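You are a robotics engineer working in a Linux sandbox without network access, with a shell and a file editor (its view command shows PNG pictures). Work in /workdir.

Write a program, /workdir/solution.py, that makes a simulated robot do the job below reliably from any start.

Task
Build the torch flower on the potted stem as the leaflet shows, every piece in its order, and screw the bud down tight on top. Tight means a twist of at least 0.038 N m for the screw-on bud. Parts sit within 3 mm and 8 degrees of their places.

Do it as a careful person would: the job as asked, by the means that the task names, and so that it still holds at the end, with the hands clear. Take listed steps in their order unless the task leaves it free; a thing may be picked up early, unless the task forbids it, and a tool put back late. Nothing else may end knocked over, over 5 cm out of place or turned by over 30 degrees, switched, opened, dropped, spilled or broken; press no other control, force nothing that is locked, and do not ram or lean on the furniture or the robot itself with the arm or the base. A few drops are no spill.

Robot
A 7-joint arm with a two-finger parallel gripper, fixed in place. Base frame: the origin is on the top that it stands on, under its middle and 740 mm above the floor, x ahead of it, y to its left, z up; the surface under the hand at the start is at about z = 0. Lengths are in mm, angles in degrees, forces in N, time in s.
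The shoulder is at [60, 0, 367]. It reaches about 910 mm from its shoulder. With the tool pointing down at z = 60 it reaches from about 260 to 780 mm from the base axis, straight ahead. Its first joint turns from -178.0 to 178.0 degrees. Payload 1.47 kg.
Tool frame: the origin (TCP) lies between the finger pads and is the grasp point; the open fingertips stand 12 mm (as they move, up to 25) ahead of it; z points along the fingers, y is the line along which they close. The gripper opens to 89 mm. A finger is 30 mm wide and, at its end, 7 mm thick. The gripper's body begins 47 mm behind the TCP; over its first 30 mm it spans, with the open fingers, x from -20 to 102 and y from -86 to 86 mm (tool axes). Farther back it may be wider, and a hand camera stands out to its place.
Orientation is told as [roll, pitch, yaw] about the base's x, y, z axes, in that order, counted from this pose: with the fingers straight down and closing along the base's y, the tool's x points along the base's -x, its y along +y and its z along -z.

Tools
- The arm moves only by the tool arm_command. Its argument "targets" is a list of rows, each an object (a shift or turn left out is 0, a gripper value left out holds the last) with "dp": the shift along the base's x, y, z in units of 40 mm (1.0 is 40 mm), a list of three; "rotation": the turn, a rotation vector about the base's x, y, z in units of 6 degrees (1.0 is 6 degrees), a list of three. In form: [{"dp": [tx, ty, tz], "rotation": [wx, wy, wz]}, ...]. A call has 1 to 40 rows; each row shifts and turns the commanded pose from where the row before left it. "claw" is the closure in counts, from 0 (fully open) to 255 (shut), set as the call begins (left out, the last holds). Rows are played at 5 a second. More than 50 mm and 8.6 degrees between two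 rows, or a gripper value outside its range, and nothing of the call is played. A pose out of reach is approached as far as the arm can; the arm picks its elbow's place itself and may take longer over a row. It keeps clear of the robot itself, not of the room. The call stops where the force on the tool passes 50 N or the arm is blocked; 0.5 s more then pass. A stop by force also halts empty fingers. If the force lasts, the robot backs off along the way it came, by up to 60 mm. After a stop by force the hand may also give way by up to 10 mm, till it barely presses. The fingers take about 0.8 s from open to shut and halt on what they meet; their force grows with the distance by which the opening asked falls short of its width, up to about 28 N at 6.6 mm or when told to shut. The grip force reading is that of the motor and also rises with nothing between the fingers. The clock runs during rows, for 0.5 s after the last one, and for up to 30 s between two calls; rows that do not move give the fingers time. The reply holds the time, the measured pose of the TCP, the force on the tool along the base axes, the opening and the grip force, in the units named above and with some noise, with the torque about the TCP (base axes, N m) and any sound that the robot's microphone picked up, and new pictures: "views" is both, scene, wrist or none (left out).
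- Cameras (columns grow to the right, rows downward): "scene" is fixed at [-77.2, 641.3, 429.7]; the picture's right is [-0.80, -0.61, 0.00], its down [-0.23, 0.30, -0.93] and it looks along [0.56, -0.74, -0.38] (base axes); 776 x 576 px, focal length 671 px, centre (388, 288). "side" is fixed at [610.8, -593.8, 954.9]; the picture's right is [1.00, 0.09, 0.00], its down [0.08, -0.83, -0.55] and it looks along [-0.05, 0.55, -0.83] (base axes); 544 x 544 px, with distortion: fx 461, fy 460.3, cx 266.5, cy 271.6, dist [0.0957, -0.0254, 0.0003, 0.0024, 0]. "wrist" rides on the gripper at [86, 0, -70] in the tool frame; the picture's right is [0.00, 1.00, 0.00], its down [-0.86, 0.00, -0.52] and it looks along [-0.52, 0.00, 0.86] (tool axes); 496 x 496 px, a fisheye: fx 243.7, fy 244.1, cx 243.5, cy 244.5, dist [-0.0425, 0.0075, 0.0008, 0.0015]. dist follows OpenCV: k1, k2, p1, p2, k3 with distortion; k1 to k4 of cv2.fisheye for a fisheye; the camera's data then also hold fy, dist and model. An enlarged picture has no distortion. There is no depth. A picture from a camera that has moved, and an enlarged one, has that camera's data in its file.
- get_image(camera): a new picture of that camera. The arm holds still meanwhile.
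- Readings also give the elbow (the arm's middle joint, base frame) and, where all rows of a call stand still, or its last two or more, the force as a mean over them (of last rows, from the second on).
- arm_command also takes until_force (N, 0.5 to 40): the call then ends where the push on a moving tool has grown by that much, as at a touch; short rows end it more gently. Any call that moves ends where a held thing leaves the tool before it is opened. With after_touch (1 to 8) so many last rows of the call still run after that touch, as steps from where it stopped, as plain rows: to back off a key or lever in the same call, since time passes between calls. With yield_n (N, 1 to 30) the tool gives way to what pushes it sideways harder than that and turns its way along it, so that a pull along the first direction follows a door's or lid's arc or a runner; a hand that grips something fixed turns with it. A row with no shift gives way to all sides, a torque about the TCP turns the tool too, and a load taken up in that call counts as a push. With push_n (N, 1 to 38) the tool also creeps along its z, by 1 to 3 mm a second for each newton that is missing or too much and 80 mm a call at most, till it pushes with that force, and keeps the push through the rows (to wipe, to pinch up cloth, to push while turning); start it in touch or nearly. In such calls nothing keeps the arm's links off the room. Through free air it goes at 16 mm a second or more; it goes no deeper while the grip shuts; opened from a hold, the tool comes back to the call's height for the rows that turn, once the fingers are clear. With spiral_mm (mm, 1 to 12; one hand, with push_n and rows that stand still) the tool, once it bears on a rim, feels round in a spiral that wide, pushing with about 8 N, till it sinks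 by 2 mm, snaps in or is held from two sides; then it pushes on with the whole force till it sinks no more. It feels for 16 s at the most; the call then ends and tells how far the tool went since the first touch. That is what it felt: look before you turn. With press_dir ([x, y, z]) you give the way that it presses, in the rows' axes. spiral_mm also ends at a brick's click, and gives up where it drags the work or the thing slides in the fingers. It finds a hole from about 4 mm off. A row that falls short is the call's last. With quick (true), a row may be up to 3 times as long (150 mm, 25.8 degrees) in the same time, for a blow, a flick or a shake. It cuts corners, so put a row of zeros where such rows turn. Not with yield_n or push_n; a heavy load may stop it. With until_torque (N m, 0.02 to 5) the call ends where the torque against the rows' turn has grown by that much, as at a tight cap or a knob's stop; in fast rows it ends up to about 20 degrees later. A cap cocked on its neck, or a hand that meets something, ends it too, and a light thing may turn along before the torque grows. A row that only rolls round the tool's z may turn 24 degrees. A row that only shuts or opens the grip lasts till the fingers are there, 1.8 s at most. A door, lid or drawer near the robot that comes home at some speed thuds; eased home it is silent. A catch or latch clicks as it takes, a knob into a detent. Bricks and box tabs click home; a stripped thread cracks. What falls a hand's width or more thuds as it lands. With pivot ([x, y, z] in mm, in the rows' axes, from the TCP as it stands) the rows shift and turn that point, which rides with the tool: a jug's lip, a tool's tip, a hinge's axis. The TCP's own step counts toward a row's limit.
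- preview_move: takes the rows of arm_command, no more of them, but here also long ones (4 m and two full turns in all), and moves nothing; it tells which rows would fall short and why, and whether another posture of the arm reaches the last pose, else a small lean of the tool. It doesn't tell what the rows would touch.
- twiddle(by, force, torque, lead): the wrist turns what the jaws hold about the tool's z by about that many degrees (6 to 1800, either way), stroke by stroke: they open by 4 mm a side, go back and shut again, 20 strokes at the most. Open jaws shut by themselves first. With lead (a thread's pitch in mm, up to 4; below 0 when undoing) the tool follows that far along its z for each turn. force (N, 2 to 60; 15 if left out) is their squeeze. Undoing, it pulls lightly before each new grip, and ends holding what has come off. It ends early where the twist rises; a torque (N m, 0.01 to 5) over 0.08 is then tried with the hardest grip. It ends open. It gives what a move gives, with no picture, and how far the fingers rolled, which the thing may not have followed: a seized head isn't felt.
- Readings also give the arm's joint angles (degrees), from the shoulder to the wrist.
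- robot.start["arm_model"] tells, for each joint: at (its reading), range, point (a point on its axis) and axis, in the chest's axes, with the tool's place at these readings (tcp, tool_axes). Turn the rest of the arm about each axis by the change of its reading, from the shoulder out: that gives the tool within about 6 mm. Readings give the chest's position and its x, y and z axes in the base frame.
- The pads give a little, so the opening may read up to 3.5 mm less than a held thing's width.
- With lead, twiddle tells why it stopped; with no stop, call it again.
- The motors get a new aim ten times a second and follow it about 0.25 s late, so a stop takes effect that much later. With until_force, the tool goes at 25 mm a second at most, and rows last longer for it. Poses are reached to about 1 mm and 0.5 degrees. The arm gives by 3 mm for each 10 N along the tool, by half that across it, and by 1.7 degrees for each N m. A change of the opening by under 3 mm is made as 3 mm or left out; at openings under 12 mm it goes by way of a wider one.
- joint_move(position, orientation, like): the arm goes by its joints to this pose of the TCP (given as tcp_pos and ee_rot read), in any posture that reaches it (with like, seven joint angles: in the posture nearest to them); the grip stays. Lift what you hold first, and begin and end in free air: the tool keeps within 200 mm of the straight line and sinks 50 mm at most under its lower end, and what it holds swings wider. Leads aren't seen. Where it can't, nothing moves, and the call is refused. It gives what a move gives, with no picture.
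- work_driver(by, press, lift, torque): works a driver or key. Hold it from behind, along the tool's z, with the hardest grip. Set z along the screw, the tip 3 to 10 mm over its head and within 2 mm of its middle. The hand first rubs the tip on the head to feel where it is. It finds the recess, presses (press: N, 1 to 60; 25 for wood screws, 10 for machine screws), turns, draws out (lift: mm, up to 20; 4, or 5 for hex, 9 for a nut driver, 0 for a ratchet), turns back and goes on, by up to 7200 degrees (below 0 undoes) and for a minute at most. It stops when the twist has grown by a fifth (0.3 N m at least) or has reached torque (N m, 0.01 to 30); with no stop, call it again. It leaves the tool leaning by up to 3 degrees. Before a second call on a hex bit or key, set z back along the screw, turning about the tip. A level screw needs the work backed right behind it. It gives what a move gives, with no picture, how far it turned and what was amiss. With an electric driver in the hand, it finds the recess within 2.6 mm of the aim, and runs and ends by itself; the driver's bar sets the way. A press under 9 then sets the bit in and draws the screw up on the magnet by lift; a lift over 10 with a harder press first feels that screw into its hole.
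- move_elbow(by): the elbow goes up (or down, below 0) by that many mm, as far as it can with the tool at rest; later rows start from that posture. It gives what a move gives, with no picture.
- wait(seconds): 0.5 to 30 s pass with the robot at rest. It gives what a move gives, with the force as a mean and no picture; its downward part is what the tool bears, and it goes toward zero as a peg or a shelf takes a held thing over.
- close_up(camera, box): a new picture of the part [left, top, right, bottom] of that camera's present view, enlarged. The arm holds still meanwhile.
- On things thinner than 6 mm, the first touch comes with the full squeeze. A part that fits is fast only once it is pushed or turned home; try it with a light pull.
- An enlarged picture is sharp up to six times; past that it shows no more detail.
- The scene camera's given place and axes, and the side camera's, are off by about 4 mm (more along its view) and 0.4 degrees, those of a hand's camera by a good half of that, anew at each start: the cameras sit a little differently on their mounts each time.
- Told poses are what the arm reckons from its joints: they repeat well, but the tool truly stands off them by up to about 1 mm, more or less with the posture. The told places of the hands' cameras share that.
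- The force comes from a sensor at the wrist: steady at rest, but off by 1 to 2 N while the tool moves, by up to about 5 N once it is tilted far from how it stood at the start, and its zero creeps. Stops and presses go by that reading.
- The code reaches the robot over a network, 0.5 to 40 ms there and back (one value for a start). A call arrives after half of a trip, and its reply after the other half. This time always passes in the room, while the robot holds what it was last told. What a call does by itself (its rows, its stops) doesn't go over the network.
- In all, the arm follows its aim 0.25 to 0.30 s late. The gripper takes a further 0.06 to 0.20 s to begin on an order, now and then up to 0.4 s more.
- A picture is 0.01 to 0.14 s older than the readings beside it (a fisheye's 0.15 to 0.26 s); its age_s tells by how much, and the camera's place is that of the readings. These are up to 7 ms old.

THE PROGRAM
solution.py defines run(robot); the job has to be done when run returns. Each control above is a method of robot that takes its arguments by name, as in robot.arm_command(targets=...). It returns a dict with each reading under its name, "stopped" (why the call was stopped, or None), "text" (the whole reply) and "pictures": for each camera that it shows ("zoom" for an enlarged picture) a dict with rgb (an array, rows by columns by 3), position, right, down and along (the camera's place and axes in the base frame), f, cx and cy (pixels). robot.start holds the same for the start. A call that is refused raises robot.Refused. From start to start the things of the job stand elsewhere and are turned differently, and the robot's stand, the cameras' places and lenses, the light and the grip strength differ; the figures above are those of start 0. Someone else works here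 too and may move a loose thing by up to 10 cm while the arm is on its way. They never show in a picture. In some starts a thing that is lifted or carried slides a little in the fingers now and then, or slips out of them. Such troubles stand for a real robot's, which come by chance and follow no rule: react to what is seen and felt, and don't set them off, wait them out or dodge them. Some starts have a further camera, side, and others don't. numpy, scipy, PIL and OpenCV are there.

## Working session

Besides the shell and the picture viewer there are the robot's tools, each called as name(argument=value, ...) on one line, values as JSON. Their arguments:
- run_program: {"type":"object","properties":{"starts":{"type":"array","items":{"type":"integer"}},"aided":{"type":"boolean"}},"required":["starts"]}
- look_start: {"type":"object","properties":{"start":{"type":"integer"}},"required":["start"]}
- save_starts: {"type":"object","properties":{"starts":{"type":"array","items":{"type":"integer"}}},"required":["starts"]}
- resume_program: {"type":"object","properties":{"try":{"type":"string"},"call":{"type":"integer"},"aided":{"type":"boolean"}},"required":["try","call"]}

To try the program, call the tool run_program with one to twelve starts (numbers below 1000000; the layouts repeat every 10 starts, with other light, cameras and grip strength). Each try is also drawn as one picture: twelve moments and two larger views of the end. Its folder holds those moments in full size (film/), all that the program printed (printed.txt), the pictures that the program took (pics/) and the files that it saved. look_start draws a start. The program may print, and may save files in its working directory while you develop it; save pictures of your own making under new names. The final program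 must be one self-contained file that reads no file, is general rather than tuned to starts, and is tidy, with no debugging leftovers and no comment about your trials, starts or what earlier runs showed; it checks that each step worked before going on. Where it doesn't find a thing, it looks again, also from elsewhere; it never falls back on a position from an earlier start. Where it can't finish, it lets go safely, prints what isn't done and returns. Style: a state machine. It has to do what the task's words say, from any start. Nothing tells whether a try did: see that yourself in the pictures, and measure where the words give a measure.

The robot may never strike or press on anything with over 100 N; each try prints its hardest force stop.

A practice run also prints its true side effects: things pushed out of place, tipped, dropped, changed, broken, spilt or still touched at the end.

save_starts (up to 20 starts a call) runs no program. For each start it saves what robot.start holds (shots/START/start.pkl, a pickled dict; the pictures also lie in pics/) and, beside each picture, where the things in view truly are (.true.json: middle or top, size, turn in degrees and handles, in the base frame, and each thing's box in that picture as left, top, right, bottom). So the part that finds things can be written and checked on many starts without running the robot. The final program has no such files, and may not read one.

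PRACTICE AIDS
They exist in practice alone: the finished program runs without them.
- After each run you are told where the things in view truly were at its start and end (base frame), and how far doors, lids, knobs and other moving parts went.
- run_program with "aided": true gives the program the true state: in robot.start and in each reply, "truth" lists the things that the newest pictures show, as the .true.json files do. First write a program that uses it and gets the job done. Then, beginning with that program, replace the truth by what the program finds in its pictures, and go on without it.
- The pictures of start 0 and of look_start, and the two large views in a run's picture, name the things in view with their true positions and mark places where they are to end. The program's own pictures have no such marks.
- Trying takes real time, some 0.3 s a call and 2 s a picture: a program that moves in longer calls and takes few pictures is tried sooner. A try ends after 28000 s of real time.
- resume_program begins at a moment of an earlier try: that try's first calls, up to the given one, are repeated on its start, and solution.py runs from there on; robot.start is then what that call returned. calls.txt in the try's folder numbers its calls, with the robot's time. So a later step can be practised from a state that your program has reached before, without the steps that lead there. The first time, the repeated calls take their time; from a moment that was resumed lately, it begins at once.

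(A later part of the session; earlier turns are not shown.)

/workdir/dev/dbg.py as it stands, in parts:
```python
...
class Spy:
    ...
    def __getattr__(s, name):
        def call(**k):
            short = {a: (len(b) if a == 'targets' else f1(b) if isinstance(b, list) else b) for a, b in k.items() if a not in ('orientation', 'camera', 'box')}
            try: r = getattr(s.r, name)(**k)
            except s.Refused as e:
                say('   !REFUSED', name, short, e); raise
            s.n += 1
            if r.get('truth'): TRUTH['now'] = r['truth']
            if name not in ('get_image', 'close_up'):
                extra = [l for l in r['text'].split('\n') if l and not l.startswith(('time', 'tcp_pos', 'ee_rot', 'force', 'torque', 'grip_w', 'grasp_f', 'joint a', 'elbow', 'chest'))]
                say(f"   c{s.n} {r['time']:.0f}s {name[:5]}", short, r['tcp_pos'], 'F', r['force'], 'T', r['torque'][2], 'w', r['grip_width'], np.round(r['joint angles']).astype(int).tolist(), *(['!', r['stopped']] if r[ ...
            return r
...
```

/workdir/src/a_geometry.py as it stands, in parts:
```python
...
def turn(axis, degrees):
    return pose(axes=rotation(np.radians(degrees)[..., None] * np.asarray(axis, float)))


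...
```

View /workdir/runs/011_start33/film.png

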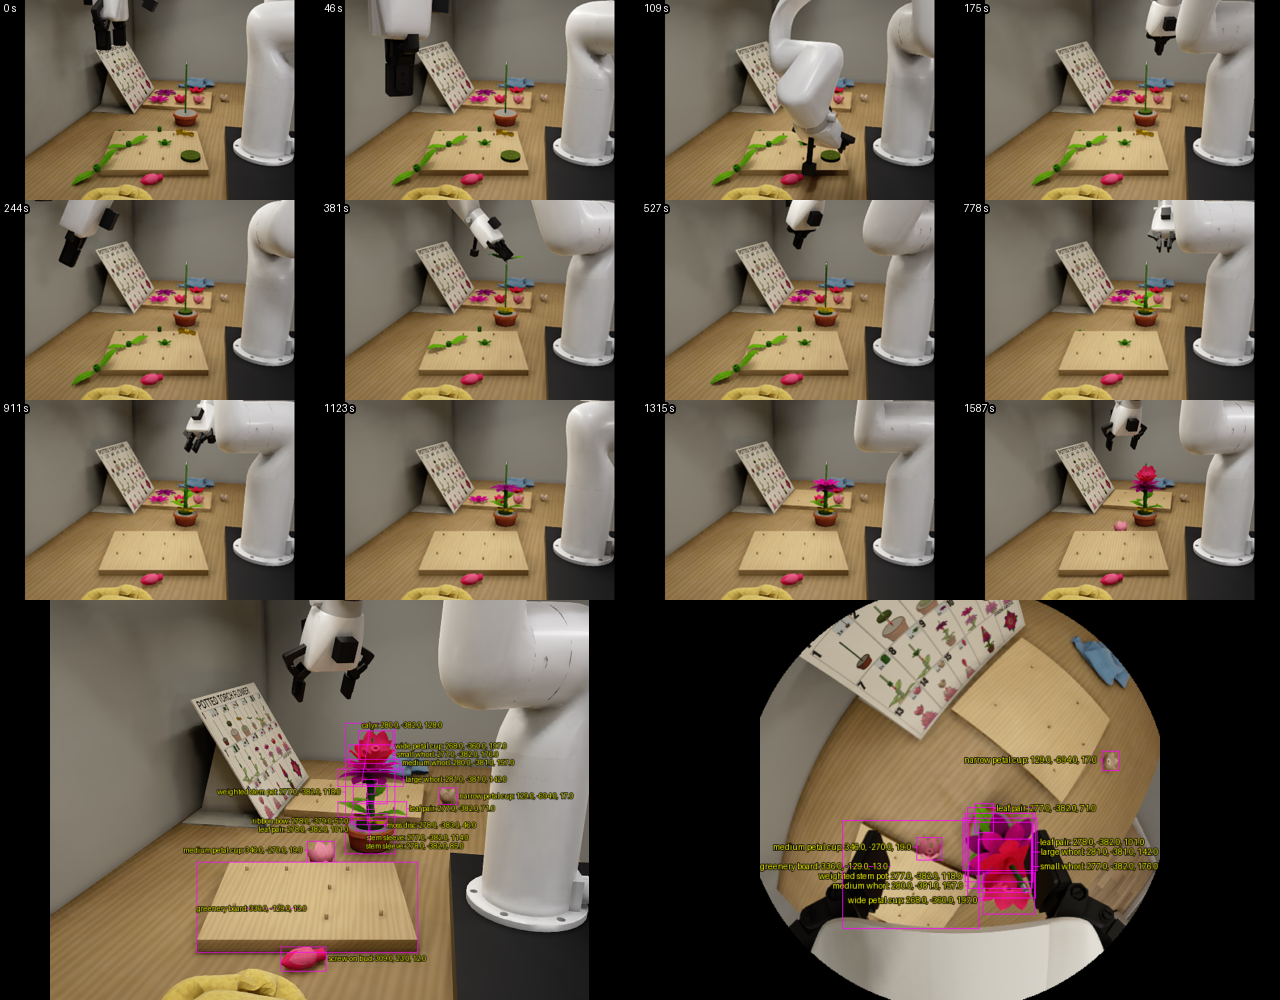

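```bash
cd /workdir && sed -i "s/'elbow', 'chest'))\]/'elbow', 'chest', 'joints allow', 'mean force'))]/" dev/dbg.py && cat > dev/lg.sh <<'EOF'
#!/bin/bash
# usage: lg.sh run [from-regex] [to-regex] [calls?]
f=$(ls -d /workdir/runs/$1* | tail -1)/log.txt
sed -E 's/ joints allow a turn.*//; s/ mean force: \[[^]]*\]//' $f | awk -v a="${2:-.}" -v b="${3:-ZZZ}" -v c="$4" '$0~a{on=1} on&&$0~b{exit} on&&(c||$0!~/^   c[0-9]/||$0~/ ! /){print}' | sed -E "s/'targets': //; s/'position': //; s/, 'like': \[[^]]*\]//; s/'//g" | cut -c1-200
EOF
chmod +x dev/lg.sh; dev/lg.sh 011 . "CHOOSE 3"
```

```text
SURVEY 0 moss disc real 0s
  found leaf pair 0.98 [451.4, 19.7, 24.1] err[-0.6, -0.3, -0.9] tilt 23.5/24  2.9s
  found leaf pair 0.99 [413.3, -122.1, 26.0] err[-0.7, -0.1, -0.0] tilt 0.1/0 yawerr -0.3 1.0s
  found large whorl 0.97 [417.7, -723.4, 25.2] err[-0.3, 2.6, -0.8] tilt 0.1/0 yawerr 0.4 2.9s
  found medium whorl 1.00 [422.6, -583.5, 24.8] err[-0.4, 1.5, -1.2] tilt 0.0/0 yawerr 0.6 0.8s
  found small whorl 0.97 [262.5, -758.5, 28.1] err[-0.5, -0.5, -0.9] tilt 0.2/0 yawerr 0.6 1.3s
  found wide petal cup 0.99 [319.5, -575.9, 33.9] err[-0.5, 0.1, -1.1] tilt 0.9/0 yawerr 0.9 0.8s
  found ribbon bow 0.75 [258.9, -237.3, 23.8] err[-0.1, 2.7, -0.2] tilt 0.4/0 yawerr 0.4 4.0s
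  found medium petal cup 0.90 [240.4, -581.9, 34.8] err[-0.6, 0.1, -0.2] tilt 0.2/0 yawerr 0.5 1.0s
  found screw-on bud 0.91 [309.0, 22.8, 11.5] err[-0.0, -0.2, -0.5] tilt 88.0/88  0.5s
  found moss disc 1.00 [224.7, -90.3, 22.2] err[-1.3, -0.3, -0.8] tilt 0.6/0  0.8s
  found narrow petal cup 0.61 [73.5, 451.4, 41.2] err[-55.5, 1145.4, 24.2] tilt 50.9/0  6.2s
  found calyx 0.98 [309.5, -154.8, 23.7] err[-1.5, 2.2, -0.3] tilt 0.2/0 yawerr 0.6 0.8s
  found stem sleeve 1.00 [345.9, -248.2, 25.7] err[-1.1, -0.2, -0.3] tilt 0.5/0  0.5s
  found stem sleeve 0.90 [482.8, -232.5, 7.4] err[-1.2, 0.5, -0.6] tilt 0.5/0  0.8s
  lens [-0.0, -0.7, 0.7] [0.01, -0.0] pot [274.6, -382.9]
CHOOSE 0 moss disc real 79s
  plan cost 11.3 lean -45 wtilt 45 contact 3.4 drop 0 width 54 pick [225.0, -87.7, 46.0]
REACH 0 moss disc real 84s
  fit#98 moss disc 0.76 moved [0.8, -0.2, 0.0] 0.6deg err[-0.5, -0.5, -0.8] tilt 0.1/0 
PICK 0 moss disc real 90s
CARRY 0 moss disc real 93s
  fit#99 moss disc 0.99 moved [0.1, -0.1, 0.6] 0.4deg err[-1.7, -0.1, -0.6] tilt 0.9/1 
  fit#100 stem 1.00 moved [-0.1, -0.2, -0.2] 0.0deg err[-1.5, -0.0]
THREAD 0 moss disc real 98s
RELEASE 0 moss disc real 104s
INSPECT 0 moss disc real 105s
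  fit#101 moss disc 0.97 moved [0.1, -0.3, -0.8] 0.6deg err[-1.5, -0.3, -1.3] tilt 0.5/0 
CHOOSE 1 ribbon bow real 107s
  plan cost 8.2 lean -45 wtilt 45 contact 4.1 drop 0 width 24 pick [267.0, -241.0, 48.2]
REACH 1 ribbon bow real 108s
  fit#102 ribbon bow 0.98 moved [0.6, -0.1, 0.2] 0.3deg err[0.5, 2.6, 0.0] tilt 0.2/0 yawerr 0.5
PICK 1 ribbon bow real 110s
SEARCH 1 ribbon bow real 113s
   !REFUSED joint_move {[198.6, -310.5, 290.1]} it found no way there; nothing moved
  found ribbon bow 0.82 [259.1, -236.4, 22.4] err[0.1, 2.6, -1.6] tilt 1.0/0 yawerr 0.4 1.0s
CHOOSE 1 ribbon bow real 124s
  plan cost 11.3 lean -45 wtilt 46 contact 2.7 drop 0 width 66.4 pick [258.8, -237.4, 44.3]
REACH 1 ribbon bow real 125s
  fit#105 ribbon bow 0.98 moved [0.3, 0.8, 1.1] 0.4deg err[0.4, 3.4, -0.6] tilt 0.8/0 yawerr 0.5
PICK 1 ribbon bow real 128s
   c189 203s arm_c {4, until_force: 12} [260.1, -238.6, 55.2] F [-0.1, 1.0, 0.1] T -0.07 w 33.5 [-59, 33, -10, 131, 42, 61, 10] ! stopped in row 3: the held thing left the tool; the commanded pose is 
SET_DOWN 1 ribbon bow real 130s
  !EXC Slipped()
SEARCH 1 ribbon bow real 132s
   !REFUSED joint_move {[199.5, -310.7, 290.4]} it found no way there; nothing moved
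  found ribbon bow NONE 0.8s
CHOOSE 1 ribbon bow real 143s
  plan cost 11.3 lean -45 wtilt 46 contact 2.7 drop 0 width 66.4 pick [259.1, -236.6, 45.3]
SEARCH 1 ribbon bow real 143s
SURVEY 1 ribbon bow real 143s
   !REFUSED joint_move {[-106.9, 376.2, 316.1]} it found no way there; nothing moved
  found ribbon bow 0.90 [254.0, -247.9, 23.5] err[0.0, 2.1, -0.5] tilt 0.4/0 yawerr 0.1 2.0s
  lens [-0.0, -0.7, 0.7] [0.01, -0.0] pot [275.0, -382.8]
CHOOSE 1 ribbon bow real 188s
  plan cost 10.1 lean 0 wtilt 0 contact 6.5 drop 117 width 24 pick [259.5, -250.3, 45.0]
REACH 1 ribbon bow real 189s
  fit#111 ribbon bow 0.95 moved [0.7, -0.4, 0.0] 0.7deg err[0.7, 1.7, -0.5] tilt 0.5/0 yawerr 0.1
PICK 1 ribbon bow real 192s
CARRY 1 ribbon bow real 195s
  fit#112 ribbon bow 0.89 moved [0.8, -1.1, 0.1] 5.1deg err[-0.7, -2.6, -1.0] tilt 0.1/0 yawerr 0.0
  fit#113 stem 0.96 moved [-0.1, -0.4, 0.0] 0.0deg err[-1.2, -0.1]
THREAD 1 ribbon bow real 199s
   c320 320s arm_c {17, until_force: 5} [268.2, -382.7, 251.5] F [-0.5, 0.6, -0.2] T -0.01 w 17.6 [-59, -1, -2, 131, 0, 50, -71] ! stopped in row 3: the force on the tool changed by as much as was ask
RELEASE 1 ribbon bow real 202s
INSPECT 1 ribbon bow real 203s
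  fit#114 ribbon bow 0.26 moved [-0.2, 0.7, 0.5] 15.8deg err[-1.4, -2.5, 0.5] tilt 0.6/0 yawerr 43.7
  fit#115 ribbon bow 0.82 moved [-0.5, 0.7, -0.8] 16.4deg err[-1.6, -2.5, -0.8] tilt 0.3/0 yawerr -0.5
CHOOSE 2 leaf pair real 205s
  plan cost 4.6 lean -45 wtilt 22 contact 11.5 drop 0 width 16 pick [454.7, 21.9, 42.1]
REACH 2 leaf pair real 207s
  fit#116 leaf pair 0.97 moved [0.4, 1.1, -0.2] 0.4deg err[-0.2, 0.7, -1.1] tilt 23.6/23 
PICK 2 leaf pair real 210s
CARRY 2 leaf pair real 213s
  fit#117 leaf pair 0.62 moved [0.5, -0.1, 1.2] 1.8deg err[-1.5, -0.1, 0.6] tilt 1.5/1 yawerr 1.1
  fit#118 leaf pair 0.65 moved [0.8, -0.2, 4.5] 1.1deg err[-5.3, 0.8, -0.4] tilt 0.6/1 yawerr 1.1
  fit#119 leaf pair 0.71 moved [0.6, -0.2, -1.9] 14.8deg err[-1.3, -0.2, 0.3] tilt 0.8/1 yawerr 1.2
  fit#120 leaf pair 0.67 moved [1.2, -0.3, 1.6] 14.4deg err[-4.8, 0.6, -0.5] tilt 2.0/1 yawerr 2.4
  fit#121 leaf pair 0.30 moved [0.1, -0.0, -2.1] 6.4deg err[-2.7, 0.2, -5.4] tilt 7.4/1 yawerr 1.7
  fit#122 leaf pair 0.27 moved [-0.0, 0.0, -0.8] 3.6deg err[-6.9, 1.2, -8.3] tilt 10.2/1 yawerr 2.2
  fit#123 leaf pair 0.00 moved [0.0, 0.0, 0.0] 0.1deg err[-2.5, 0.1, 5.3] tilt 30.3/1 
  fit#124 leaf pair 0.00 moved [0.0, 0.0, 0.0] 0.1deg err[-6.6, 1.1, 1.0] tilt 30.3/1 
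  fit#125 leaf pair 0.09 moved [-0.0, 0.0, -0.2] 1.2deg err[-4.5, 0.6, -6.1] tilt 28.6/1 
  fit#126 leaf pair 0.07 moved [-0.1, 0.1, 0.5] 2.0deg err[-8.6, 1.6, -9.7] tilt 31.3/1 
  fit#127 stem 1.00 moved [0.2, -0.1, 0.0] 0.0deg err[-1.0, -0.3]
THREAD 2 leaf pair real 218s
   c347 359s arm_c {10, until_force: 4.0} [278.2, -384.3, 260.5] F [-0.1, 2.1, 1.1] T 0.13 w 15.9 [-47, 28, -1, 95, -23, 96, -28] ! stopped in row 7: the force on the tool changed by as much as was as
  fit#128 leaf pair 0.67 moved [-0.6, 0.2, -0.0] 1.1deg err[-1.2, 0.4, 0.3] tilt 0.7/2 yawerr 1.8
  fit#129 leaf pair 0.66 moved [0.5, -0.0, 4.0] 2.7deg err[-4.1, 1.0, 0.0] tilt 2.0/2 yawerr 2.9
  fit#130 leaf pair 0.69 moved [0.6, -0.2, -3.0] 13.8deg err[-0.1, 0.1, 0.3] tilt 0.6/2 yawerr 1.4
  fit#131 leaf pair 0.66 moved [0.1, 0.1, 0.8] 14.7deg err[-4.7, 1.1, -0.2] tilt 2.5/2 yawerr 3.3
  fit#132 leaf pair 0.30 moved [0.4, -0.1, -2.9] 7.1deg err[-0.7, 0.1, -5.4] tilt 6.8/2 yawerr 2.2
  fit#133 leaf pair 0.29 moved [-0.0, -0.0, -1.1] 4.7deg err[-5.2, 1.1, -7.9] tilt 9.2/2 yawerr 1.7
  fit#134 leaf pair 0.00 moved [0.0, 0.0, 0.0] 0.2deg err[-1.7, 0.5, 6.5] tilt 30.2/2 
  fit#135 leaf pair 0.00 moved [0.0, 0.0, 0.0] 0.2deg err[-5.8, 1.4, 2.2] tilt 30.2/2 
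  fit#136 leaf pair 0.11 moved [-0.7, 0.2, 0.8] 4.9deg err[-3.3, 0.7, -4.8] tilt 25.0/2 
  fit#137 leaf pair 0.11 moved [-0.7, 0.2, 1.1] 4.2deg err[-7.4, 1.6, -8.7] tilt 25.8/2 
   c353 365s arm_c {10, until_force: 4.0} [280.3, -383.9, 261.4] F [-0.4, 1.4, 1.0] T 0.11 w 15.9 [-46, 27, -1, 95, -23, 96, -28] ! stopped in row 6: the force on the tool changed by as much as was as
  fit#138 leaf pair 0.66 moved [-0.7, 0.2, -0.0] 1.3deg err[-1.1, -0.1, -0.2] tilt 1.6/1 yawerr 1.3
  fit#139 leaf pair 0.63 moved [0.2, -0.1, 3.4] 2.0deg err[-4.3, 0.5, -1.0] tilt 1.9/1 yawerr 2.1
  fit#140 leaf pair 0.69 moved [0.2, 0.0, -3.1] 14.0deg err[-0.3, -0.2, -0.3] tilt 0.9/1 yawerr 1.0
  fit#141 leaf pair 0.72 moved [-0.0, 0.1, 0.1] 13.6deg err[-4.6, 0.7, -1.3] tilt 3.0/1 yawerr 2.6
  fit#142 leaf pair 0.26 moved [0.4, -0.1, -4.0] 5.6deg err[-0.7, -0.3, -7.2] tilt 8.8/1 yawerr 0.8
  fit#143 leaf pair 0.33 moved [0.1, -0.0, -1.4] 4.2deg err[-5.1, 0.7, -8.9] tilt 10.4/1 yawerr 1.4
  fit#144 leaf pair 0.00 moved [0.0, 0.0, 0.0] 0.2deg err[-1.5, -0.0, 6.2] tilt 29.6/1 
  fit#145 leaf pair 0.00 moved [0.0, 0.0, 0.0] 0.2deg err[-5.6, 0.9, 1.9] tilt 29.6/1 
  fit#146 leaf pair 0.13 moved [-0.8, 0.2, 1.3] 4.6deg err[-3.4, 0.3, -4.9] tilt 25.8/1 
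  fit#147 leaf pair 0.09 moved [-0.7, 0.2, 1.1] 4.4deg err[-7.4, 1.2, -9.4] tilt 26.1/1 
   c359 371s arm_c {10, until_force: 4.0} [283.1, -382.6, 261.2] F [-0.3, 1.7, 1.0] T 0.12 w 15.9 [-45, 28, -1, 94, -24, 97, -25] ! stopped in row 7: the force on the tool changed by as much as was as
  fit#148 leaf pair 0.72 moved [0.2, 0.1, 0.7] 1.7deg err[-4.5, 0.3, -0.4] tilt 1.9/3 yawerr 2.9
  fit#149 leaf pair 0.70 moved [0.6, 0.0, 3.8] 3.8deg err[-8.3, 1.0, -1.6] tilt 3.4/3 yawerr 4.7
  fit#150 leaf pair 0.67 moved [1.2, -0.4, -1.1] 14.8deg err[-3.1, -0.1, -0.3] tilt 1.0/3 yawerr 2.2
  fit#151 leaf pair 0.71 moved [0.6, -0.1, 1.7] 14.1deg err[-8.0, 1.0, -1.6] tilt 3.1/3 yawerr 4.5
  fit#152 leaf pair 0.29 moved [0.5, -0.3, -3.6] 5.4deg err[-4.9, -0.1, -6.7] tilt 9.0/3 yawerr 0.9
  fit#153 leaf pair 0.40 moved [-0.1, -0.0, -0.6] 4.2deg err[-9.7, 1.1, -7.8] tilt 10.2/3 yawerr 1.0
  fit#154 leaf pair 0.00 moved [0.0, 0.0, 0.0] 0.3deg err[-4.6, 0.4, 3.2] tilt 29.8/3 
  fit#155 leaf pair 0.00 moved [0.0, 0.0, 0.0] 0.3deg err[-8.8, 1.2, -1.0] tilt 29.8/3 
  fit#156 leaf pair 0.11 moved [-0.6, 0.2, 1.4] 4.0deg err[-7.5, 0.8, -3.5] tilt 26.3/3 
  fit#157 leaf pair 0.07 moved [-0.6, 0.2, 0.8] 4.6deg err[-11.6, 1.6, -8.3] tilt 25.6/3 
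   c365 377s arm_c {10, until_force: 4.0} [280.9, -383.8, 261.4] F [-0.5, 0.9, 1.2] T 0.09 w 15.9 [-45, 27, -2, 96, -24, 95, -24] ! stopped in row 6: the force on the tool changed by as much as was as
  fit#158 leaf pair 0.77 moved [0.3, 0.1, -0.1] 0.5deg err[-4.0, 1.1, -0.1] tilt 0.4/5 yawerr 3.0
  fit#159 leaf pair 0.68 moved [1.8, -0.0, 4.2] 3.6deg err[-6.6, 1.7, -0.1] tilt 2.4/5 yawerr 5.9
  fit#160 leaf pair 0.72 moved [0.9, -0.3, -2.2] 13.7deg err[-3.3, 0.8, -0.1] tilt 1.3/5 yawerr 2.6
  fit#161 leaf pair 0.74 moved [0.5, 0.1, 1.0] 12.5deg err[-7.8, 1.9, -1.3] tilt 1.7/5 yawerr 4.4
  fit#162 leaf pair 0.32 moved [0.7, -0.6, -4.8] 5.7deg err[-4.2, 0.4, -6.8] tilt 8.2/5 yawerr 2.6
  fit#163 leaf pair 0.36 moved [0.1, -0.1, -1.7] 4.7deg err[-8.9, 1.6, -7.9] tilt 9.2/5 yawerr 2.7
  fit#164 leaf pair 0.00 moved [0.0, 0.0, 0.0] 0.3deg err[-4.7, 1.5, 4.3] tilt 30.0/5 
  fit#165 leaf pair 0.00 moved [0.0, 0.0, 0.0] 0.3deg err[-8.8, 2.2, 0.0] tilt 30.0/5 
  fit#166 leaf pair 0.13 moved [-0.6, 0.4, 1.5] 2.6deg err[-6.7, 1.5, -2.5] tilt 27.7/5 
  fit#167 leaf pair 0.11 moved [-0.6, 0.3, 0.8] 3.9deg err[-10.8, 2.1, -7.5] tilt 26.2/5 
   c371 383s arm_c {10, until_force: 4.0} [281.2, -385.5, 261.9] F [-0.1, 1.0, 1.3] T 0.11 w 15.9 [-45, 27, -2, 96, -24, 95, -24] ! stopped in row 7: the force on the tool changed by as much as was as
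  fit#168 leaf pair 0.75 moved [0.6, -0.0, 0.1] 0.6deg err[-3.2, 0.6, -0.8] tilt 0.7/5 yawerr 2.3
  fit#169 leaf pair 0.72 moved [1.7, 0.0, 4.3] 2.8deg err[-6.2, 1.4, -0.9] tilt 2.6/5 yawerr 3.9
  fit#170 leaf pair 0.73 moved [1.0, -0.4, -2.0] 14.0deg err[-2.6, 0.4, -0.8] tilt 0.9/5 yawerr 1.6
  fit#171 leaf pair 0.79 moved [0.5, 0.1, 1.1] 13.0deg err[-7.2, 1.6, -1.9] tilt 1.9/5 yawerr 3.6
  fit#172 leaf pair 0.33 moved [0.4, -0.4, -4.2] 6.0deg err[-4.0, 0.2, -7.1] tilt 8.0/5 yawerr 1.3
  fit#173 leaf pair 0.33 moved [0.2, -0.1, -1.7] 4.4deg err[-8.4, 1.2, -8.8] tilt 9.7/5 yawerr 2.3
  fit#174 leaf pair 0.00 moved [0.0, 0.0, 0.0] 0.3deg err[-4.1, 1.0, 3.6] tilt 29.9/5 
  fit#175 leaf pair 0.00 moved [0.0, 0.0, 0.0] 0.3deg err[-8.2, 1.8, -0.7] tilt 29.9/5 
  fit#176 leaf pair 0.13 moved [-0.7, 0.3, 1.2] 4.3deg err[-6.3, 1.1, -3.7] tilt 26.2/5 
  fit#177 leaf pair 0.10 moved [-0.7, 0.4, 1.1] 4.7deg err[-10.5, 1.9, -8.1] tilt 25.8/5 
   c377 389s arm_c {10, until_force: 4.0} [288.0, -383.7, 261.2] F [-0.4, 1.2, 1.4] T 0.12 w 15.9 [-44, 28, -2, 94, -24, 96, -22] ! stopped in row 7: the force on the tool changed by as much as was as
  fit#178 leaf pair 0.74 moved [0.7, -0.1, 0.6] 1.0deg err[-7.2, 2.1, -1.0] tilt 0.9/6 yawerr 3.5
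  fit#179 leaf pair 0.68 moved [0.6, 0.4, 3.7] 2.4deg err[-11.4, 3.2, -2.1] tilt 2.0/6 yawerr 4.9
  fit#180 leaf pair 0.66 moved [1.1, -0.3, -0.8] 14.3deg err[-6.2, 1.8, -1.1] tilt 0.6/6 yawerr 2.9
  fit#181 leaf pair 0.62 moved [0.5, 0.1, 2.5] 13.5deg err[-11.1, 2.9, -2.1] tilt 0.7/6 yawerr 3.9
  fit#182 leaf pair 0.36 moved [0.6, -0.7, -5.3] 4.0deg err[-8.0, 1.6, -8.0] tilt 10.2/6 yawerr 1.1
  fit#183 leaf pair 0.36 moved [0.3, -0.3, -2.6] 2.5deg err[-12.6, 2.7, -9.5] tilt 11.5/6 yawerr 1.8
  fit#184 leaf pair 0.54 moved [0.0, -0.0, -0.1] 0.5deg err[-7.2, 2.2, 1.1] tilt 30.3/6 
  fit#185 leaf pair 0.23 moved [0.1, 0.1, -0.1] 2.7deg err[-11.4, 3.0, -3.1] tilt 27.7/6 
  fit#186 leaf pair 0.14 moved [-0.7, 0.4, 1.7] 5.4deg err[-10.5, 2.9, -2.0] tilt 24.4/6 
  fit#187 leaf pair 0.11 moved [-0.7, 0.4, 1.1] 6.4deg err[-14.7, 3.5, -6.8] tilt 23.5/6 
   c383 395s arm_c {10, until_force: 4.0} [286.8, -382.0, 261.3] F [-0.4, 1.2, 1.4] T 0.12 w 15.9 [-44, 28, -2, 95, -24, 95, -22] ! stopped in row 7: the force on the tool changed by as much as was as
  fit#188 leaf pair 0.69 moved [1.5, -0.3, 0.4] 1.8deg err[-5.9, 1.8, -0.8] tilt 1.2/7 yawerr 2.3
  fit#189 leaf pair 0.59 moved [-0.7, 0.4, 3.7] 4.3deg err[-12.3, 3.0, -1.8] tilt 3.2/7 yawerr 6.1
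  fit#190 leaf pair 0.79 moved [0.9, -0.4, -1.5] 14.0deg err[-6.2, 1.8, -1.4] tilt 0.7/7 yawerr 2.8
  fit#191 leaf pair 0.68 moved [0.8, -0.0, 1.6] 12.8deg err[-10.5, 2.7, -2.5] tilt 1.6/7 yawerr 4.3
  fit#192 leaf pair 0.39 moved [0.7, -0.8, -5.6] 4.5deg err[-7.3, 1.3, -8.2] tilt 9.2/7 yawerr 1.9
  fit#193 leaf pair 0.37 moved [0.2, -0.4, -2.5] 3.5deg err[-12.0, 2.3, -9.4] tilt 10.2/7 yawerr 2.2
  fit#194 leaf pair 0.00 moved [0.0, 0.0, 0.0] 0.4deg err[-7.1, 2.3, 1.7] tilt 30.1/7 
  fit#195 leaf pair 0.35 moved [-0.1, 0.2, 1.6] 6.4deg err[-11.4, 3.1, -0.9] tilt 23.8/7 
  fit#196 leaf pair 0.11 moved [-0.5, 0.2, 0.9] 2.7deg err[-9.6, 2.4, -2.9] tilt 26.9/7 
  fit#197 leaf pair 0.11 moved [-0.5, 0.2, 0.6] 4.7deg err[-13.8, 3.0, -7.5] tilt 25.1/7 
   c389 401s arm_c {10, until_force: 4.0} [282.6, -381.7, 261.4] F [0.2, 1.7, 1.2] T 0.14 w 15.9 [-44, 27, -2, 96, -24, 95, -23] ! stopped in row 8: the force on the tool changed by as much as was ask
  fit#198 leaf pair 0.70 moved [1.1, -0.2, 0.5] 0.9deg err[-4.9, 2.0, -0.2] tilt 0.6/6 yawerr 2.1
  fit#199 leaf pair 0.62 moved [-1.0, 0.5, 4.0] 4.8deg err[-11.2, 3.3, -0.9] tilt 3.8/6 yawerr 5.5
  fit#200 leaf pair 0.72 moved [1.1, -0.5, -1.3] 14.3deg err[-4.6, 1.8, -0.2] tilt 1.6/6 yawerr 1.5
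  fit#201 leaf pair 0.64 moved [-0.1, 0.1, 2.0] 15.8deg err[-10.0, 3.0, -1.2] tilt 6.1/6 yawerr -2.7
  fit#202 leaf pair 0.31 moved [0.4, -0.5, -4.1] 5.5deg err[-6.4, 1.7, -6.4] tilt 8.4/6 yawerr 0.6
  fit#203 leaf pair 0.35 moved [-0.1, -0.1, -0.9] 4.7deg err[-11.0, 2.7, -7.4] tilt 9.3/6 yawerr 0.5
  fit#204 leaf pair 0.00 moved [0.0, 0.0, 0.0] 0.4deg err[-5.9, 2.5, 3.0] tilt 29.9/6 
  fit#205 leaf pair 0.00 moved [0.1, -0.0, 1.6] 1.0deg err[-10.0, 3.1, 0.4] tilt 30.4/6 
  fit#206 leaf pair 0.15 moved [-0.4, 0.1, 1.0] 3.0deg err[-8.4, 2.4, -2.8] tilt 27.0/6 
  fit#207 leaf pair 0.10 moved [-0.5, 0.1, 0.4] 4.1deg err[-12.7, 3.1, -7.6] tilt 26.0/6 
   c394 406s arm_c {10, until_force: 4.0} [279.7, -383.4, 261.5] F [-0.3, 1.7, 1.4] T 0.13 w 15.9 [-44, 26, -2, 97, -24, 94, -25] ! stopped in row 7: the force on the tool changed by as much as was as
  fit#208 leaf pair 0.78 moved [0.1, 0.1, 0.2] 2.4deg err[-4.1, 1.1, -0.5] tilt 2.4/4 yawerr 2.8
  fit#209 leaf pair 0.75 moved [0.5, 0.1, 3.3] 3.7deg err[-7.8, 1.8, -1.6] tilt 2.9/4 yawerr 4.2
  fit#210 leaf pair 0.74 moved [0.2, -0.1, -2.0] 14.4deg err[-3.7, 1.0, -0.6] tilt 1.5/4 yawerr 2.6
  fit#211 leaf pair 0.72 moved [0.4, 0.0, 1.2] 13.7deg err[-7.8, 1.8, -1.7] tilt 3.0/4 yawerr 4.2
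  fit#212 leaf pair 0.30 moved [0.4, -0.3, -3.7] 6.2deg err[-4.4, 0.7, -6.4] tilt 8.0/4 yawerr 1.3
  fit#213 leaf pair 0.33 moved [-0.1, -0.0, -1.0] 4.9deg err[-9.0, 1.6, -7.9] tilt 9.6/4 yawerr 2.3
  fit#214 leaf pair 0.00 moved [0.0, 0.0, 0.0] 0.4deg err[-4.3, 1.4, 3.7] tilt 29.7/4 
  fit#215 leaf pair 0.00 moved [0.0, 0.0, 0.0] 0.4deg err[-8.5, 2.0, -0.5] tilt 29.7/4 
  fit#216 leaf pair 0.12 moved [-0.6, 0.3, 1.3] 3.3deg err[-6.6, 1.4, -3.3] tilt 27.4/4 
  fit#217 leaf pair 0.11 moved [-0.7, 0.3, 1.1] 5.4deg err[-10.9, 2.1, -7.7] tilt 25.2/4 
   c400 412s arm_c {10, until_force: 4.0} [279.3, -385.4, 261.9] F [-0.1, 1.5, 1.3] T 0.12 w 15.9 [-44, 26, -3, 97, -25, 94, -23] ! stopped in row 6: the force on the tool changed by as much as was as
  fit#218 leaf pair 0.75 moved [0.8, -0.1, 0.0] 1.5deg err[-3.4, 1.0, -0.2] tilt 1.4/7 yawerr 1.9
  fit#219 leaf pair 0.72 moved [2.1, 0.0, 4.1] 1.1deg err[-6.3, 1.7, -0.5] tilt 0.8/7 yawerr 3.3
  fit#220 leaf pair 0.71 moved [0.3, -0.3, -2.1] 13.6deg err[-3.8, 1.0, -0.3] tilt 2.0/7 yawerr 1.9
  fit#221 leaf pair 0.72 moved [0.4, 0.1, 1.0] 12.4deg err[-7.8, 2.0, -1.4] tilt 1.6/7 yawerr 3.6
  fit#222 leaf pair 0.33 moved [0.7, -0.7, -5.0] 6.0deg err[-4.1, 0.3, -7.2] tilt 8.1/7 yawerr 2.8
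  fit#223 leaf pair 0.36 moved [0.1, -0.2, -1.9] 5.1deg err[-8.8, 1.3, -8.4] tilt 9.1/7 yawerr 2.9
  fit#224 leaf pair 0.00 moved [-0.1, 0.2, 0.7] 4.5deg err[-4.7, 1.9, 4.8] tilt 26.0/7 
  fit#225 leaf pair 0.24 moved [0.1, -0.1, 0.2] 0.7deg err[-8.7, 2.2, 0.1] tilt 30.0/7 
  fit#226 leaf pair 0.11 moved [-0.1, -0.0, 0.2] 1.0deg err[-6.1, 1.0, -4.0] tilt 29.8/7 
  fit#227 leaf pair 0.08 moved [-0.1, -0.0, 0.0] 4.1deg err[-10.3, 1.6, -8.5] tilt 29.7/7 
   c406 418s arm_c {10, until_force: 4.0} [280.4, -386.4, 261.9] F [-0.4, 2.0, 1.5] T 0.12 w 15.9 [-44, 27, -3, 97, -25, 94, -24] ! stopped in row 6: the force on the tool changed by as much as was as
  fit#228 leaf pair 0.77 moved [-0.0, 0.1, 0.1] 0.9deg err[-3.7, 1.4, -0.3] tilt 0.6/6 yawerr 1.7
  fit#229 leaf pair 0.74 moved [2.1, -0.1, 4.2] 0.8deg err[-5.7, 1.7, -0.6] tilt 0.4/6 yawerr 2.1
  fit#230 leaf pair 0.71 moved [0.5, -0.2, -2.1] 14.3deg err[-3.1, 1.2, -0.3] tilt 1.0/6 yawerr 1.6
  fit#231 leaf pair 0.76 moved [0.9, 0.0, 1.0] 13.3deg err[-6.9, 2.0, -1.5] tilt 1.8/6 yawerr 3.1
  fit#232 leaf pair 0.31 moved [0.5, -0.5, -4.2] 6.3deg err[-3.7, 0.7, -6.9] tilt 7.4/6 yawerr 2.1
  fit#233 leaf pair 0.38 moved [0.0, -0.1, -1.2] 5.4deg err[-8.3, 1.7, -8.2] tilt 8.7/6 yawerr 2.8
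  fit#234 leaf pair 0.00 moved [-0.0, -0.0, 0.3] 4.8deg err[-4.2, 1.8, 4.6] tilt 25.6/6 
  fit#235 leaf pair 0.39 moved [0.0, -0.0, 0.3] 0.6deg err[-8.3, 2.3, 0.3] tilt 30.4/6 
  fit#236 leaf pair 0.11 moved [-0.1, -0.1, 0.1] 2.9deg err[-5.6, 1.2, -4.8] tilt 29.9/6 
  fit#237 leaf pair 0.09 moved [-0.0, -0.1, -0.1] 2.8deg err[-9.7, 1.7, -9.3] tilt 29.7/6 
   c412 424s arm_c {10, until_force: 4.0} [282.6, -387.2, 261.9] F [-0.3, 1.4, 1.4] T 0.13 w 15.9 [-44, 26, -3, 97, -24, 93, -25] ! stopped in row 6: the force on the tool changed by as much as was as
  fit#238 leaf pair 0.71 moved [0.5, 0.0, 0.1] 0.9deg err[-3.0, 1.8, 0.4] tilt 0.4/5 yawerr 1.1
  fit#239 leaf pair 0.57 moved [-1.3, 0.4, 3.3] 6.1deg err[-8.9, 2.8, -0.7] tilt 4.7/5 yawerr 5.9
  fit#240 leaf pair 0.72 moved [1.4, -0.4, -2.0] 13.7deg err[-2.1, 1.6, 0.5] tilt 1.1/5 yawerr 0.6
  fit#241 leaf pair 0.74 moved [0.7, 0.0, 0.9] 12.7deg err[-6.9, 2.6, -0.8] tilt 2.5/5 yawerr 2.9
  fit#242 leaf pair 0.33 moved [0.6, -0.4, -4.4] 7.0deg err[-3.4, 1.3, -6.3] tilt 7.4/5 yawerr 2.6
  fit#243 leaf pair 0.33 moved [0.0, -0.1, -1.2] 6.3deg err[-8.1, 2.3, -7.3] tilt 8.3/5 yawerr 2.7
  fit#244 leaf pair 0.36 moved [-0.1, 0.0, 0.6] 4.8deg err[-4.2, 2.4, 5.7] tilt 25.1/5 
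  fit#245 leaf pair 0.28 moved [-0.0, 0.1, 0.3] 0.6deg err[-8.2, 3.0, 1.1] tilt 30.2/5 
  fit#246 leaf pair 0.14 moved [-0.5, 0.2, 0.9] 4.9deg err[-5.8, 2.0, -3.2] tilt 26.0/5 
  fit#247 leaf pair 0.13 moved [-0.6, 0.2, 0.7] 6.2deg err[-10.0, 2.7, -7.7] tilt 24.8/5 
   c418 430s arm_c {10, until_force: 4.0} [287.8, -386.3, 258.5] F [0.1, 0.9, 1.3] T 0.12 w 15.9 [-43, 28, -3, 95, -25, 95, -22] ! stopped in row 10: the force on the tool changed by as much as was as
  fit#248 leaf pair 0.78 moved [1.3, -0.2, 0.5] 0.9deg err[-5.5, 2.4, -1.2] tilt 0.6/7 yawerr 2.1
  fit#249 leaf pair 0.68 moved [2.8, -0.1, 5.0] 1.5deg err[-8.2, 3.0, -0.9] tilt 1.4/7 yawerr 3.2
  fit#250 leaf pair 0.76 moved [0.3, -0.2, -1.3] 14.0deg err[-6.1, 2.5, -1.5] tilt 0.4/7 yawerr 2.6
  fit#251 leaf pair 0.70 moved [0.6, -0.0, 1.6] 12.9deg err[-10.0, 3.2, -2.8] tilt 2.7/7 yawerr 4.6
  fit#252 leaf pair 0.41 moved [0.7, -0.6, -5.5] 3.9deg err[-6.8, 2.0, -8.4] tilt 10.1/7 yawerr 2.0
  fit#253 leaf pair 0.41 moved [0.3, -0.2, -2.5] 3.0deg err[-11.5, 3.0, -9.7] tilt 11.1/7 yawerr 2.3
  fit#254 leaf pair 0.34 moved [-0.0, 0.0, 0.1] 5.1deg err[-6.3, 2.8, 1.5] tilt 24.8/7 
  fit#255 leaf pair 0.18 moved [0.1, -0.1, -0.0] 0.7deg err[-10.4, 3.3, -2.8] tilt 30.4/7 
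  fit#256 leaf pair 0.19 moved [-0.7, 0.3, 1.4] 7.7deg err[-9.4, 3.1, -2.7] tilt 22.6/7 
  fit#257 leaf pair 0.17 moved [-0.6, 0.2, 0.6] 7.5deg err[-13.5, 3.6, -7.7] tilt 22.9/7 
SET_DOWN 2 leaf pair real 255s
SEARCH 2 leaf pair real 260s
  found leaf pair 0.99 [451.7, 20.8, 24.2] err[-1.3, -0.2, 0.2] tilt 23.2/23  0.9s
CHOOSE 2 leaf pair real 267s
  plan cost 4.7 lean 62 wtilt 41 contact 10.6 drop 0 width 16 pick [452.7, 17.4, 42.7]
REACH 2 leaf pair real 269s
  fit#259 leaf pair 1.00 moved [-0.2, -0.2, -0.1] 0.6deg err[-1.5, -0.4, 0.2] tilt 23.3/23 
PICK 2 leaf pair real 271s
CARRY 2 leaf pair real 273s
  fit#260 leaf pair 1.00 moved [-0.6, -0.1, -1.3] 4.3deg err[-1.3, 0.1, -1.8] tilt 3.1/0 yawerr 0.1
  fit#261 stem 0.00 moved [0.0, 0.0, 0.0] 0.0deg err[-1.0, -0.3]
SET_DOWN 2 leaf pair real 280s
   c464 503s arm_c {12, until_force: 4.0} [453.8, 16.9, 44.6] F [0.0, 1.1, 0.9] T -0.04 w 14.9 [-17, 30, 4, 137, 80, 39, -148] ! stopped in row 12: the force on the tool changed by as much as was aske
SURVEY 2 leaf pair real 288s
  found leaf pair 0.99 [451.9, 20.6, 24.2] err[-1.1, -0.4, 0.2] tilt 23.2/23  2.2s
  lens [-0.0, -0.7, 0.7] [0.01, -0.0] pot [275.1, -383.0]
CHOOSE 2 leaf pair real 334s
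  plan cost 5.5 lean -45 wtilt 45 contact 8.7 drop 0 width 16 pick [420.4, -119.6, 47.9]
REACH 2 leaf pair real 335s
  fit#267 leaf pair 0.93 moved [-0.8, -0.6, -0.1] 0.5deg err[-1.4, -0.7, -0.1] tilt 0.4/0 yawerr 0.2
PICK 2 leaf pair real 339s
CARRY 2 leaf pair real 341s
  fit#268 leaf pair 0.79 moved [0.9, -0.9, 0.4] 1.6deg err[-0.4, -0.5, -0.1] tilt 1.1/0 yawerr -0.1
  fit#269 leaf pair 0.82 moved [1.2, -1.0, 4.3] 1.4deg err[-3.2, 2.4, -0.5] tilt 1.6/0 yawerr 0.5
  fit#270 leaf pair 0.57 moved [0.2, 0.1, -1.7] 12.1deg err[-0.1, -0.3, -0.1] tilt 3.7/0 yawerr 2.3
  fit#271 leaf pair 0.81 moved [1.2, -1.0, 2.3] 13.5deg err[-2.2, 1.4, -0.4] tilt 2.0/0 yawerr 0.3
  fit#272 leaf pair 0.29 moved [-0.6, 0.5, 2.4] 6.5deg err[-3.2, 2.1, 0.1] tilt 10.7/0 yawerr 5.8
  fit#273 leaf pair 0.14 moved [-0.1, 0.1, 0.7] 0.5deg err[-5.8, 4.6, -5.8] tilt 13.8/0 yawerr 1.2
  fit#274 leaf pair 0.27 moved [0.3, -0.2, -2.1] 0.6deg err[0.5, -1.2, 2.1] tilt 30.8/0 
  fit#275 leaf pair 0.26 moved [-0.1, 0.1, 1.2] 0.1deg err[-3.0, 2.0, 1.2] tilt 30.3/0 
  fit#276 leaf pair 0.20 moved [-0.6, 0.5, 0.7] 6.0deg err[-4.9, 3.8, -2.9] tilt 30.2/0 
  fit#277 leaf pair 0.19 moved [-0.6, 0.4, 0.2] 3.8deg err[-8.0, 6.6, -7.7] tilt 29.4/0 
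  fit#278 stem 1.00 moved [-0.9, 0.3, -0.2] 0.0deg err[-1.9, 0.4]
THREAD 2 leaf pair real 346s
   c573 593s arm_c {10, until_force: 4.0} [281.7, -389.7, 265.6] F [0.0, 1.2, 0.8] T 0.08 w 15.1 [-55, 38, -1, 77, -8, 110, -13] ! stopped in row 7: the force on the tool changed by as much as was ask
  fit#279 leaf pair 0.76 moved [1.7, -1.4, 0.1] 0.5deg err[-1.0, 1.0, -0.3] tilt 0.3/1 yawerr 0.6
  fit#280 leaf pair 0.73 moved [1.1, -1.1, 3.9] 1.6deg err[-4.7, 4.4, -0.7] tilt 1.6/1 yawerr 0.2
  fit#281 leaf pair 0.42 moved [0.6, -0.5, -1.7] 8.5deg err[-1.2, 1.0, -0.7] tilt 7.8/1 yawerr -0.2
  fit#282 leaf pair 0.74 moved [2.0, -1.8, 2.7] 13.8deg err[-2.9, 2.7, -0.6] tilt 0.5/1 yawerr 1.4
  fit#283 leaf pair 0.29 moved [-0.6, 0.6, 0.6] 7.7deg err[-4.5, 4.1, -0.9] tilt 9.5/1 yawerr 5.8
  fit#284 leaf pair 0.13 moved [-0.1, 0.2, -1.2] 4.3deg err[-7.1, 6.7, -6.9] tilt 9.5/1 yawerr 0.5
  fit#285 leaf pair 0.22 moved [0.2, -0.1, -1.4] 1.1deg err[-0.9, 0.7, 1.5] tilt 29.5/1 
  fit#286 leaf pair 0.25 moved [-0.2, 0.3, 1.7] 1.3deg err[-4.3, 4.0, 0.4] tilt 28.9/1 
  fit#287 leaf pair 0.10 moved [-0.2, 0.3, -0.1] 1.0deg err[-5.7, 5.3, -2.3] tilt 29.3/1 
  fit#288 leaf pair 0.13 moved [0.0, -0.2, -0.9] 4.0deg err[-8.5, 7.8, -7.3] tilt 30.3/1 
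   c579 599s arm_c {10, until_force: 4.0} [281.7, -388.4, 265.7] F [-0.3, 1.2, 0.7] T 0.06 w 15.1 [-55, 37, -1, 78, -8, 109, -13] ! stopped in row 7: the force on the tool changed by as much as was as
  fit#289 leaf pair 0.76 moved [1.2, -1.0, 0.0] 1.0deg err[-0.1, 0.4, -0.0] tilt 0.7/1 yawerr -0.1
  fit#290 leaf pair 0.70 moved [1.6, -1.5, 4.0] 0.4deg err[-2.8, 2.9, -0.3] tilt 0.5/1 yawerr 0.6
  fit#291 leaf pair 0.43 moved [0.4, -0.2, -2.2] 8.4deg err[-0.1, 0.4, -0.3] tilt 7.6/1 yawerr -0.6
  fit#292 leaf pair 0.70 moved [1.5, -1.3, 2.1] 13.3deg err[-2.0, 2.2, -0.2] tilt 1.0/1 yawerr 1.0
  fit#293 leaf pair 0.23 moved [-0.6, 0.4, 1.7] 7.4deg err[-3.1, 3.0, 0.0] tilt 9.3/1 yawerr 5.0
  fit#294 leaf pair 0.17 moved [-0.0, 0.1, -0.3] 3.3deg err[-5.6, 5.6, -6.2] tilt 10.8/1 yawerr 1.4
  fit#295 leaf pair 0.21 moved [0.2, -0.2, -2.4] 1.1deg err[0.3, -0.2, 2.0] tilt 30.1/1 
  fit#296 leaf pair 0.24 moved [-0.1, 0.1, 0.8] 1.2deg err[-3.0, 3.1, 1.0] tilt 29.2/1 
  fit#297 leaf pair 0.11 moved [-0.1, 0.2, 0.1] 1.4deg err[-4.3, 4.4, -2.9] tilt 30.6/1 
  fit#298 leaf pair 0.13 moved [0.1, -0.2, -0.5] 2.7deg err[-7.2, 7.0, -7.7] tilt 30.7/1 
   c586 607s arm_c {38, until_force: 5} [279.5, -386.3, 254.6] F [0.0, 0.3, 0.6] T 0.05 w 15.1 [-54, 37, -1, 80, -8, 107, -12] ! stopped in row 3: the force on the tool changed by as much as was asked
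RELEASE 2 leaf pair real 356s
INSPECT 2 leaf pair real 357s
  fit#299 leaf pair 0.28 moved [0.3, 0.1, -0.4] 3.8deg err[-1.6, 0.4, -0.2] tilt 0.6/0 yawerr 34.8
  fit#300 leaf pair 0.32 moved [0.3, 0.2, -0.3] 1.1deg err[-1.6, 0.6, -0.2] tilt 0.8/0 yawerr 25.7
  fit#301 leaf pair 0.20 moved [0.1, -0.2, 1.5] 2.8deg err[-1.8, 0.1, 1.6] tilt 0.2/0 yawerr 53.3
  fit#302 leaf pair 0.41 moved [0.2, -0.6, -0.2] 1.7deg err[-1.6, -0.3, -0.1] tilt 1.6/0 yawerr 15.1
  fit#303 leaf pair 0.24 moved [0.5, -0.1, -1.1] 1.7deg err[-1.3, 0.3, -1.0] tilt 0.6/0 yawerr 60.9
  fit#304 leaf pair 0.94 moved [0.7, -0.5, 0.0] 2.7deg err[-1.2, -0.1, 0.1] tilt 0.3/0 yawerr -0.1
ADJUST 2 leaf pair real 359s
  plan cost 5.4 lean -45 wtilt 45 contact 8.7 drop 0 width 16 pick [277.0, -389.5, 93.0]
RELEASE 2 leaf pair real 366s
INSPECT 2 leaf pair real 367s
  fit#305 leaf pair 0.97 moved [-0.1, -1.1, 0.1] 7.9deg err[-1.0, -0.7, 0.2] tilt 0.5/0 yawerr 0.4
ADJUST 2 leaf pair real 369s
  plan cost 5.4 lean -45 wtilt 45 contact 8.7 drop 0 width 16 pick [280.2, -387.0, 93.0]
RELEASE 2 leaf pair real 373s
INSPECT 2 leaf pair real 374s
  fit#306 leaf pair 0.96 moved [-0.0, -0.2, 0.2] 8.8deg err[-1.9, -0.8, 0.3] tilt 0.6/0 yawerr -0.2
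ADJUST 2 leaf pair real 376s
  plan cost 5.4 lean -45 wtilt 45 contact 8.7 drop 0 width 16 pick [278.7, -388.6, 93.0]
RELEASE 2 leaf pair real 381s
INSPECT 2 leaf pair real 382s
  fit#307 leaf pair 0.97 moved [-0.5, -0.6, -0.0] 5.4deg err[-1.4, -0.3, 0.1] tilt 0.6/0 yawerr 0.1
```

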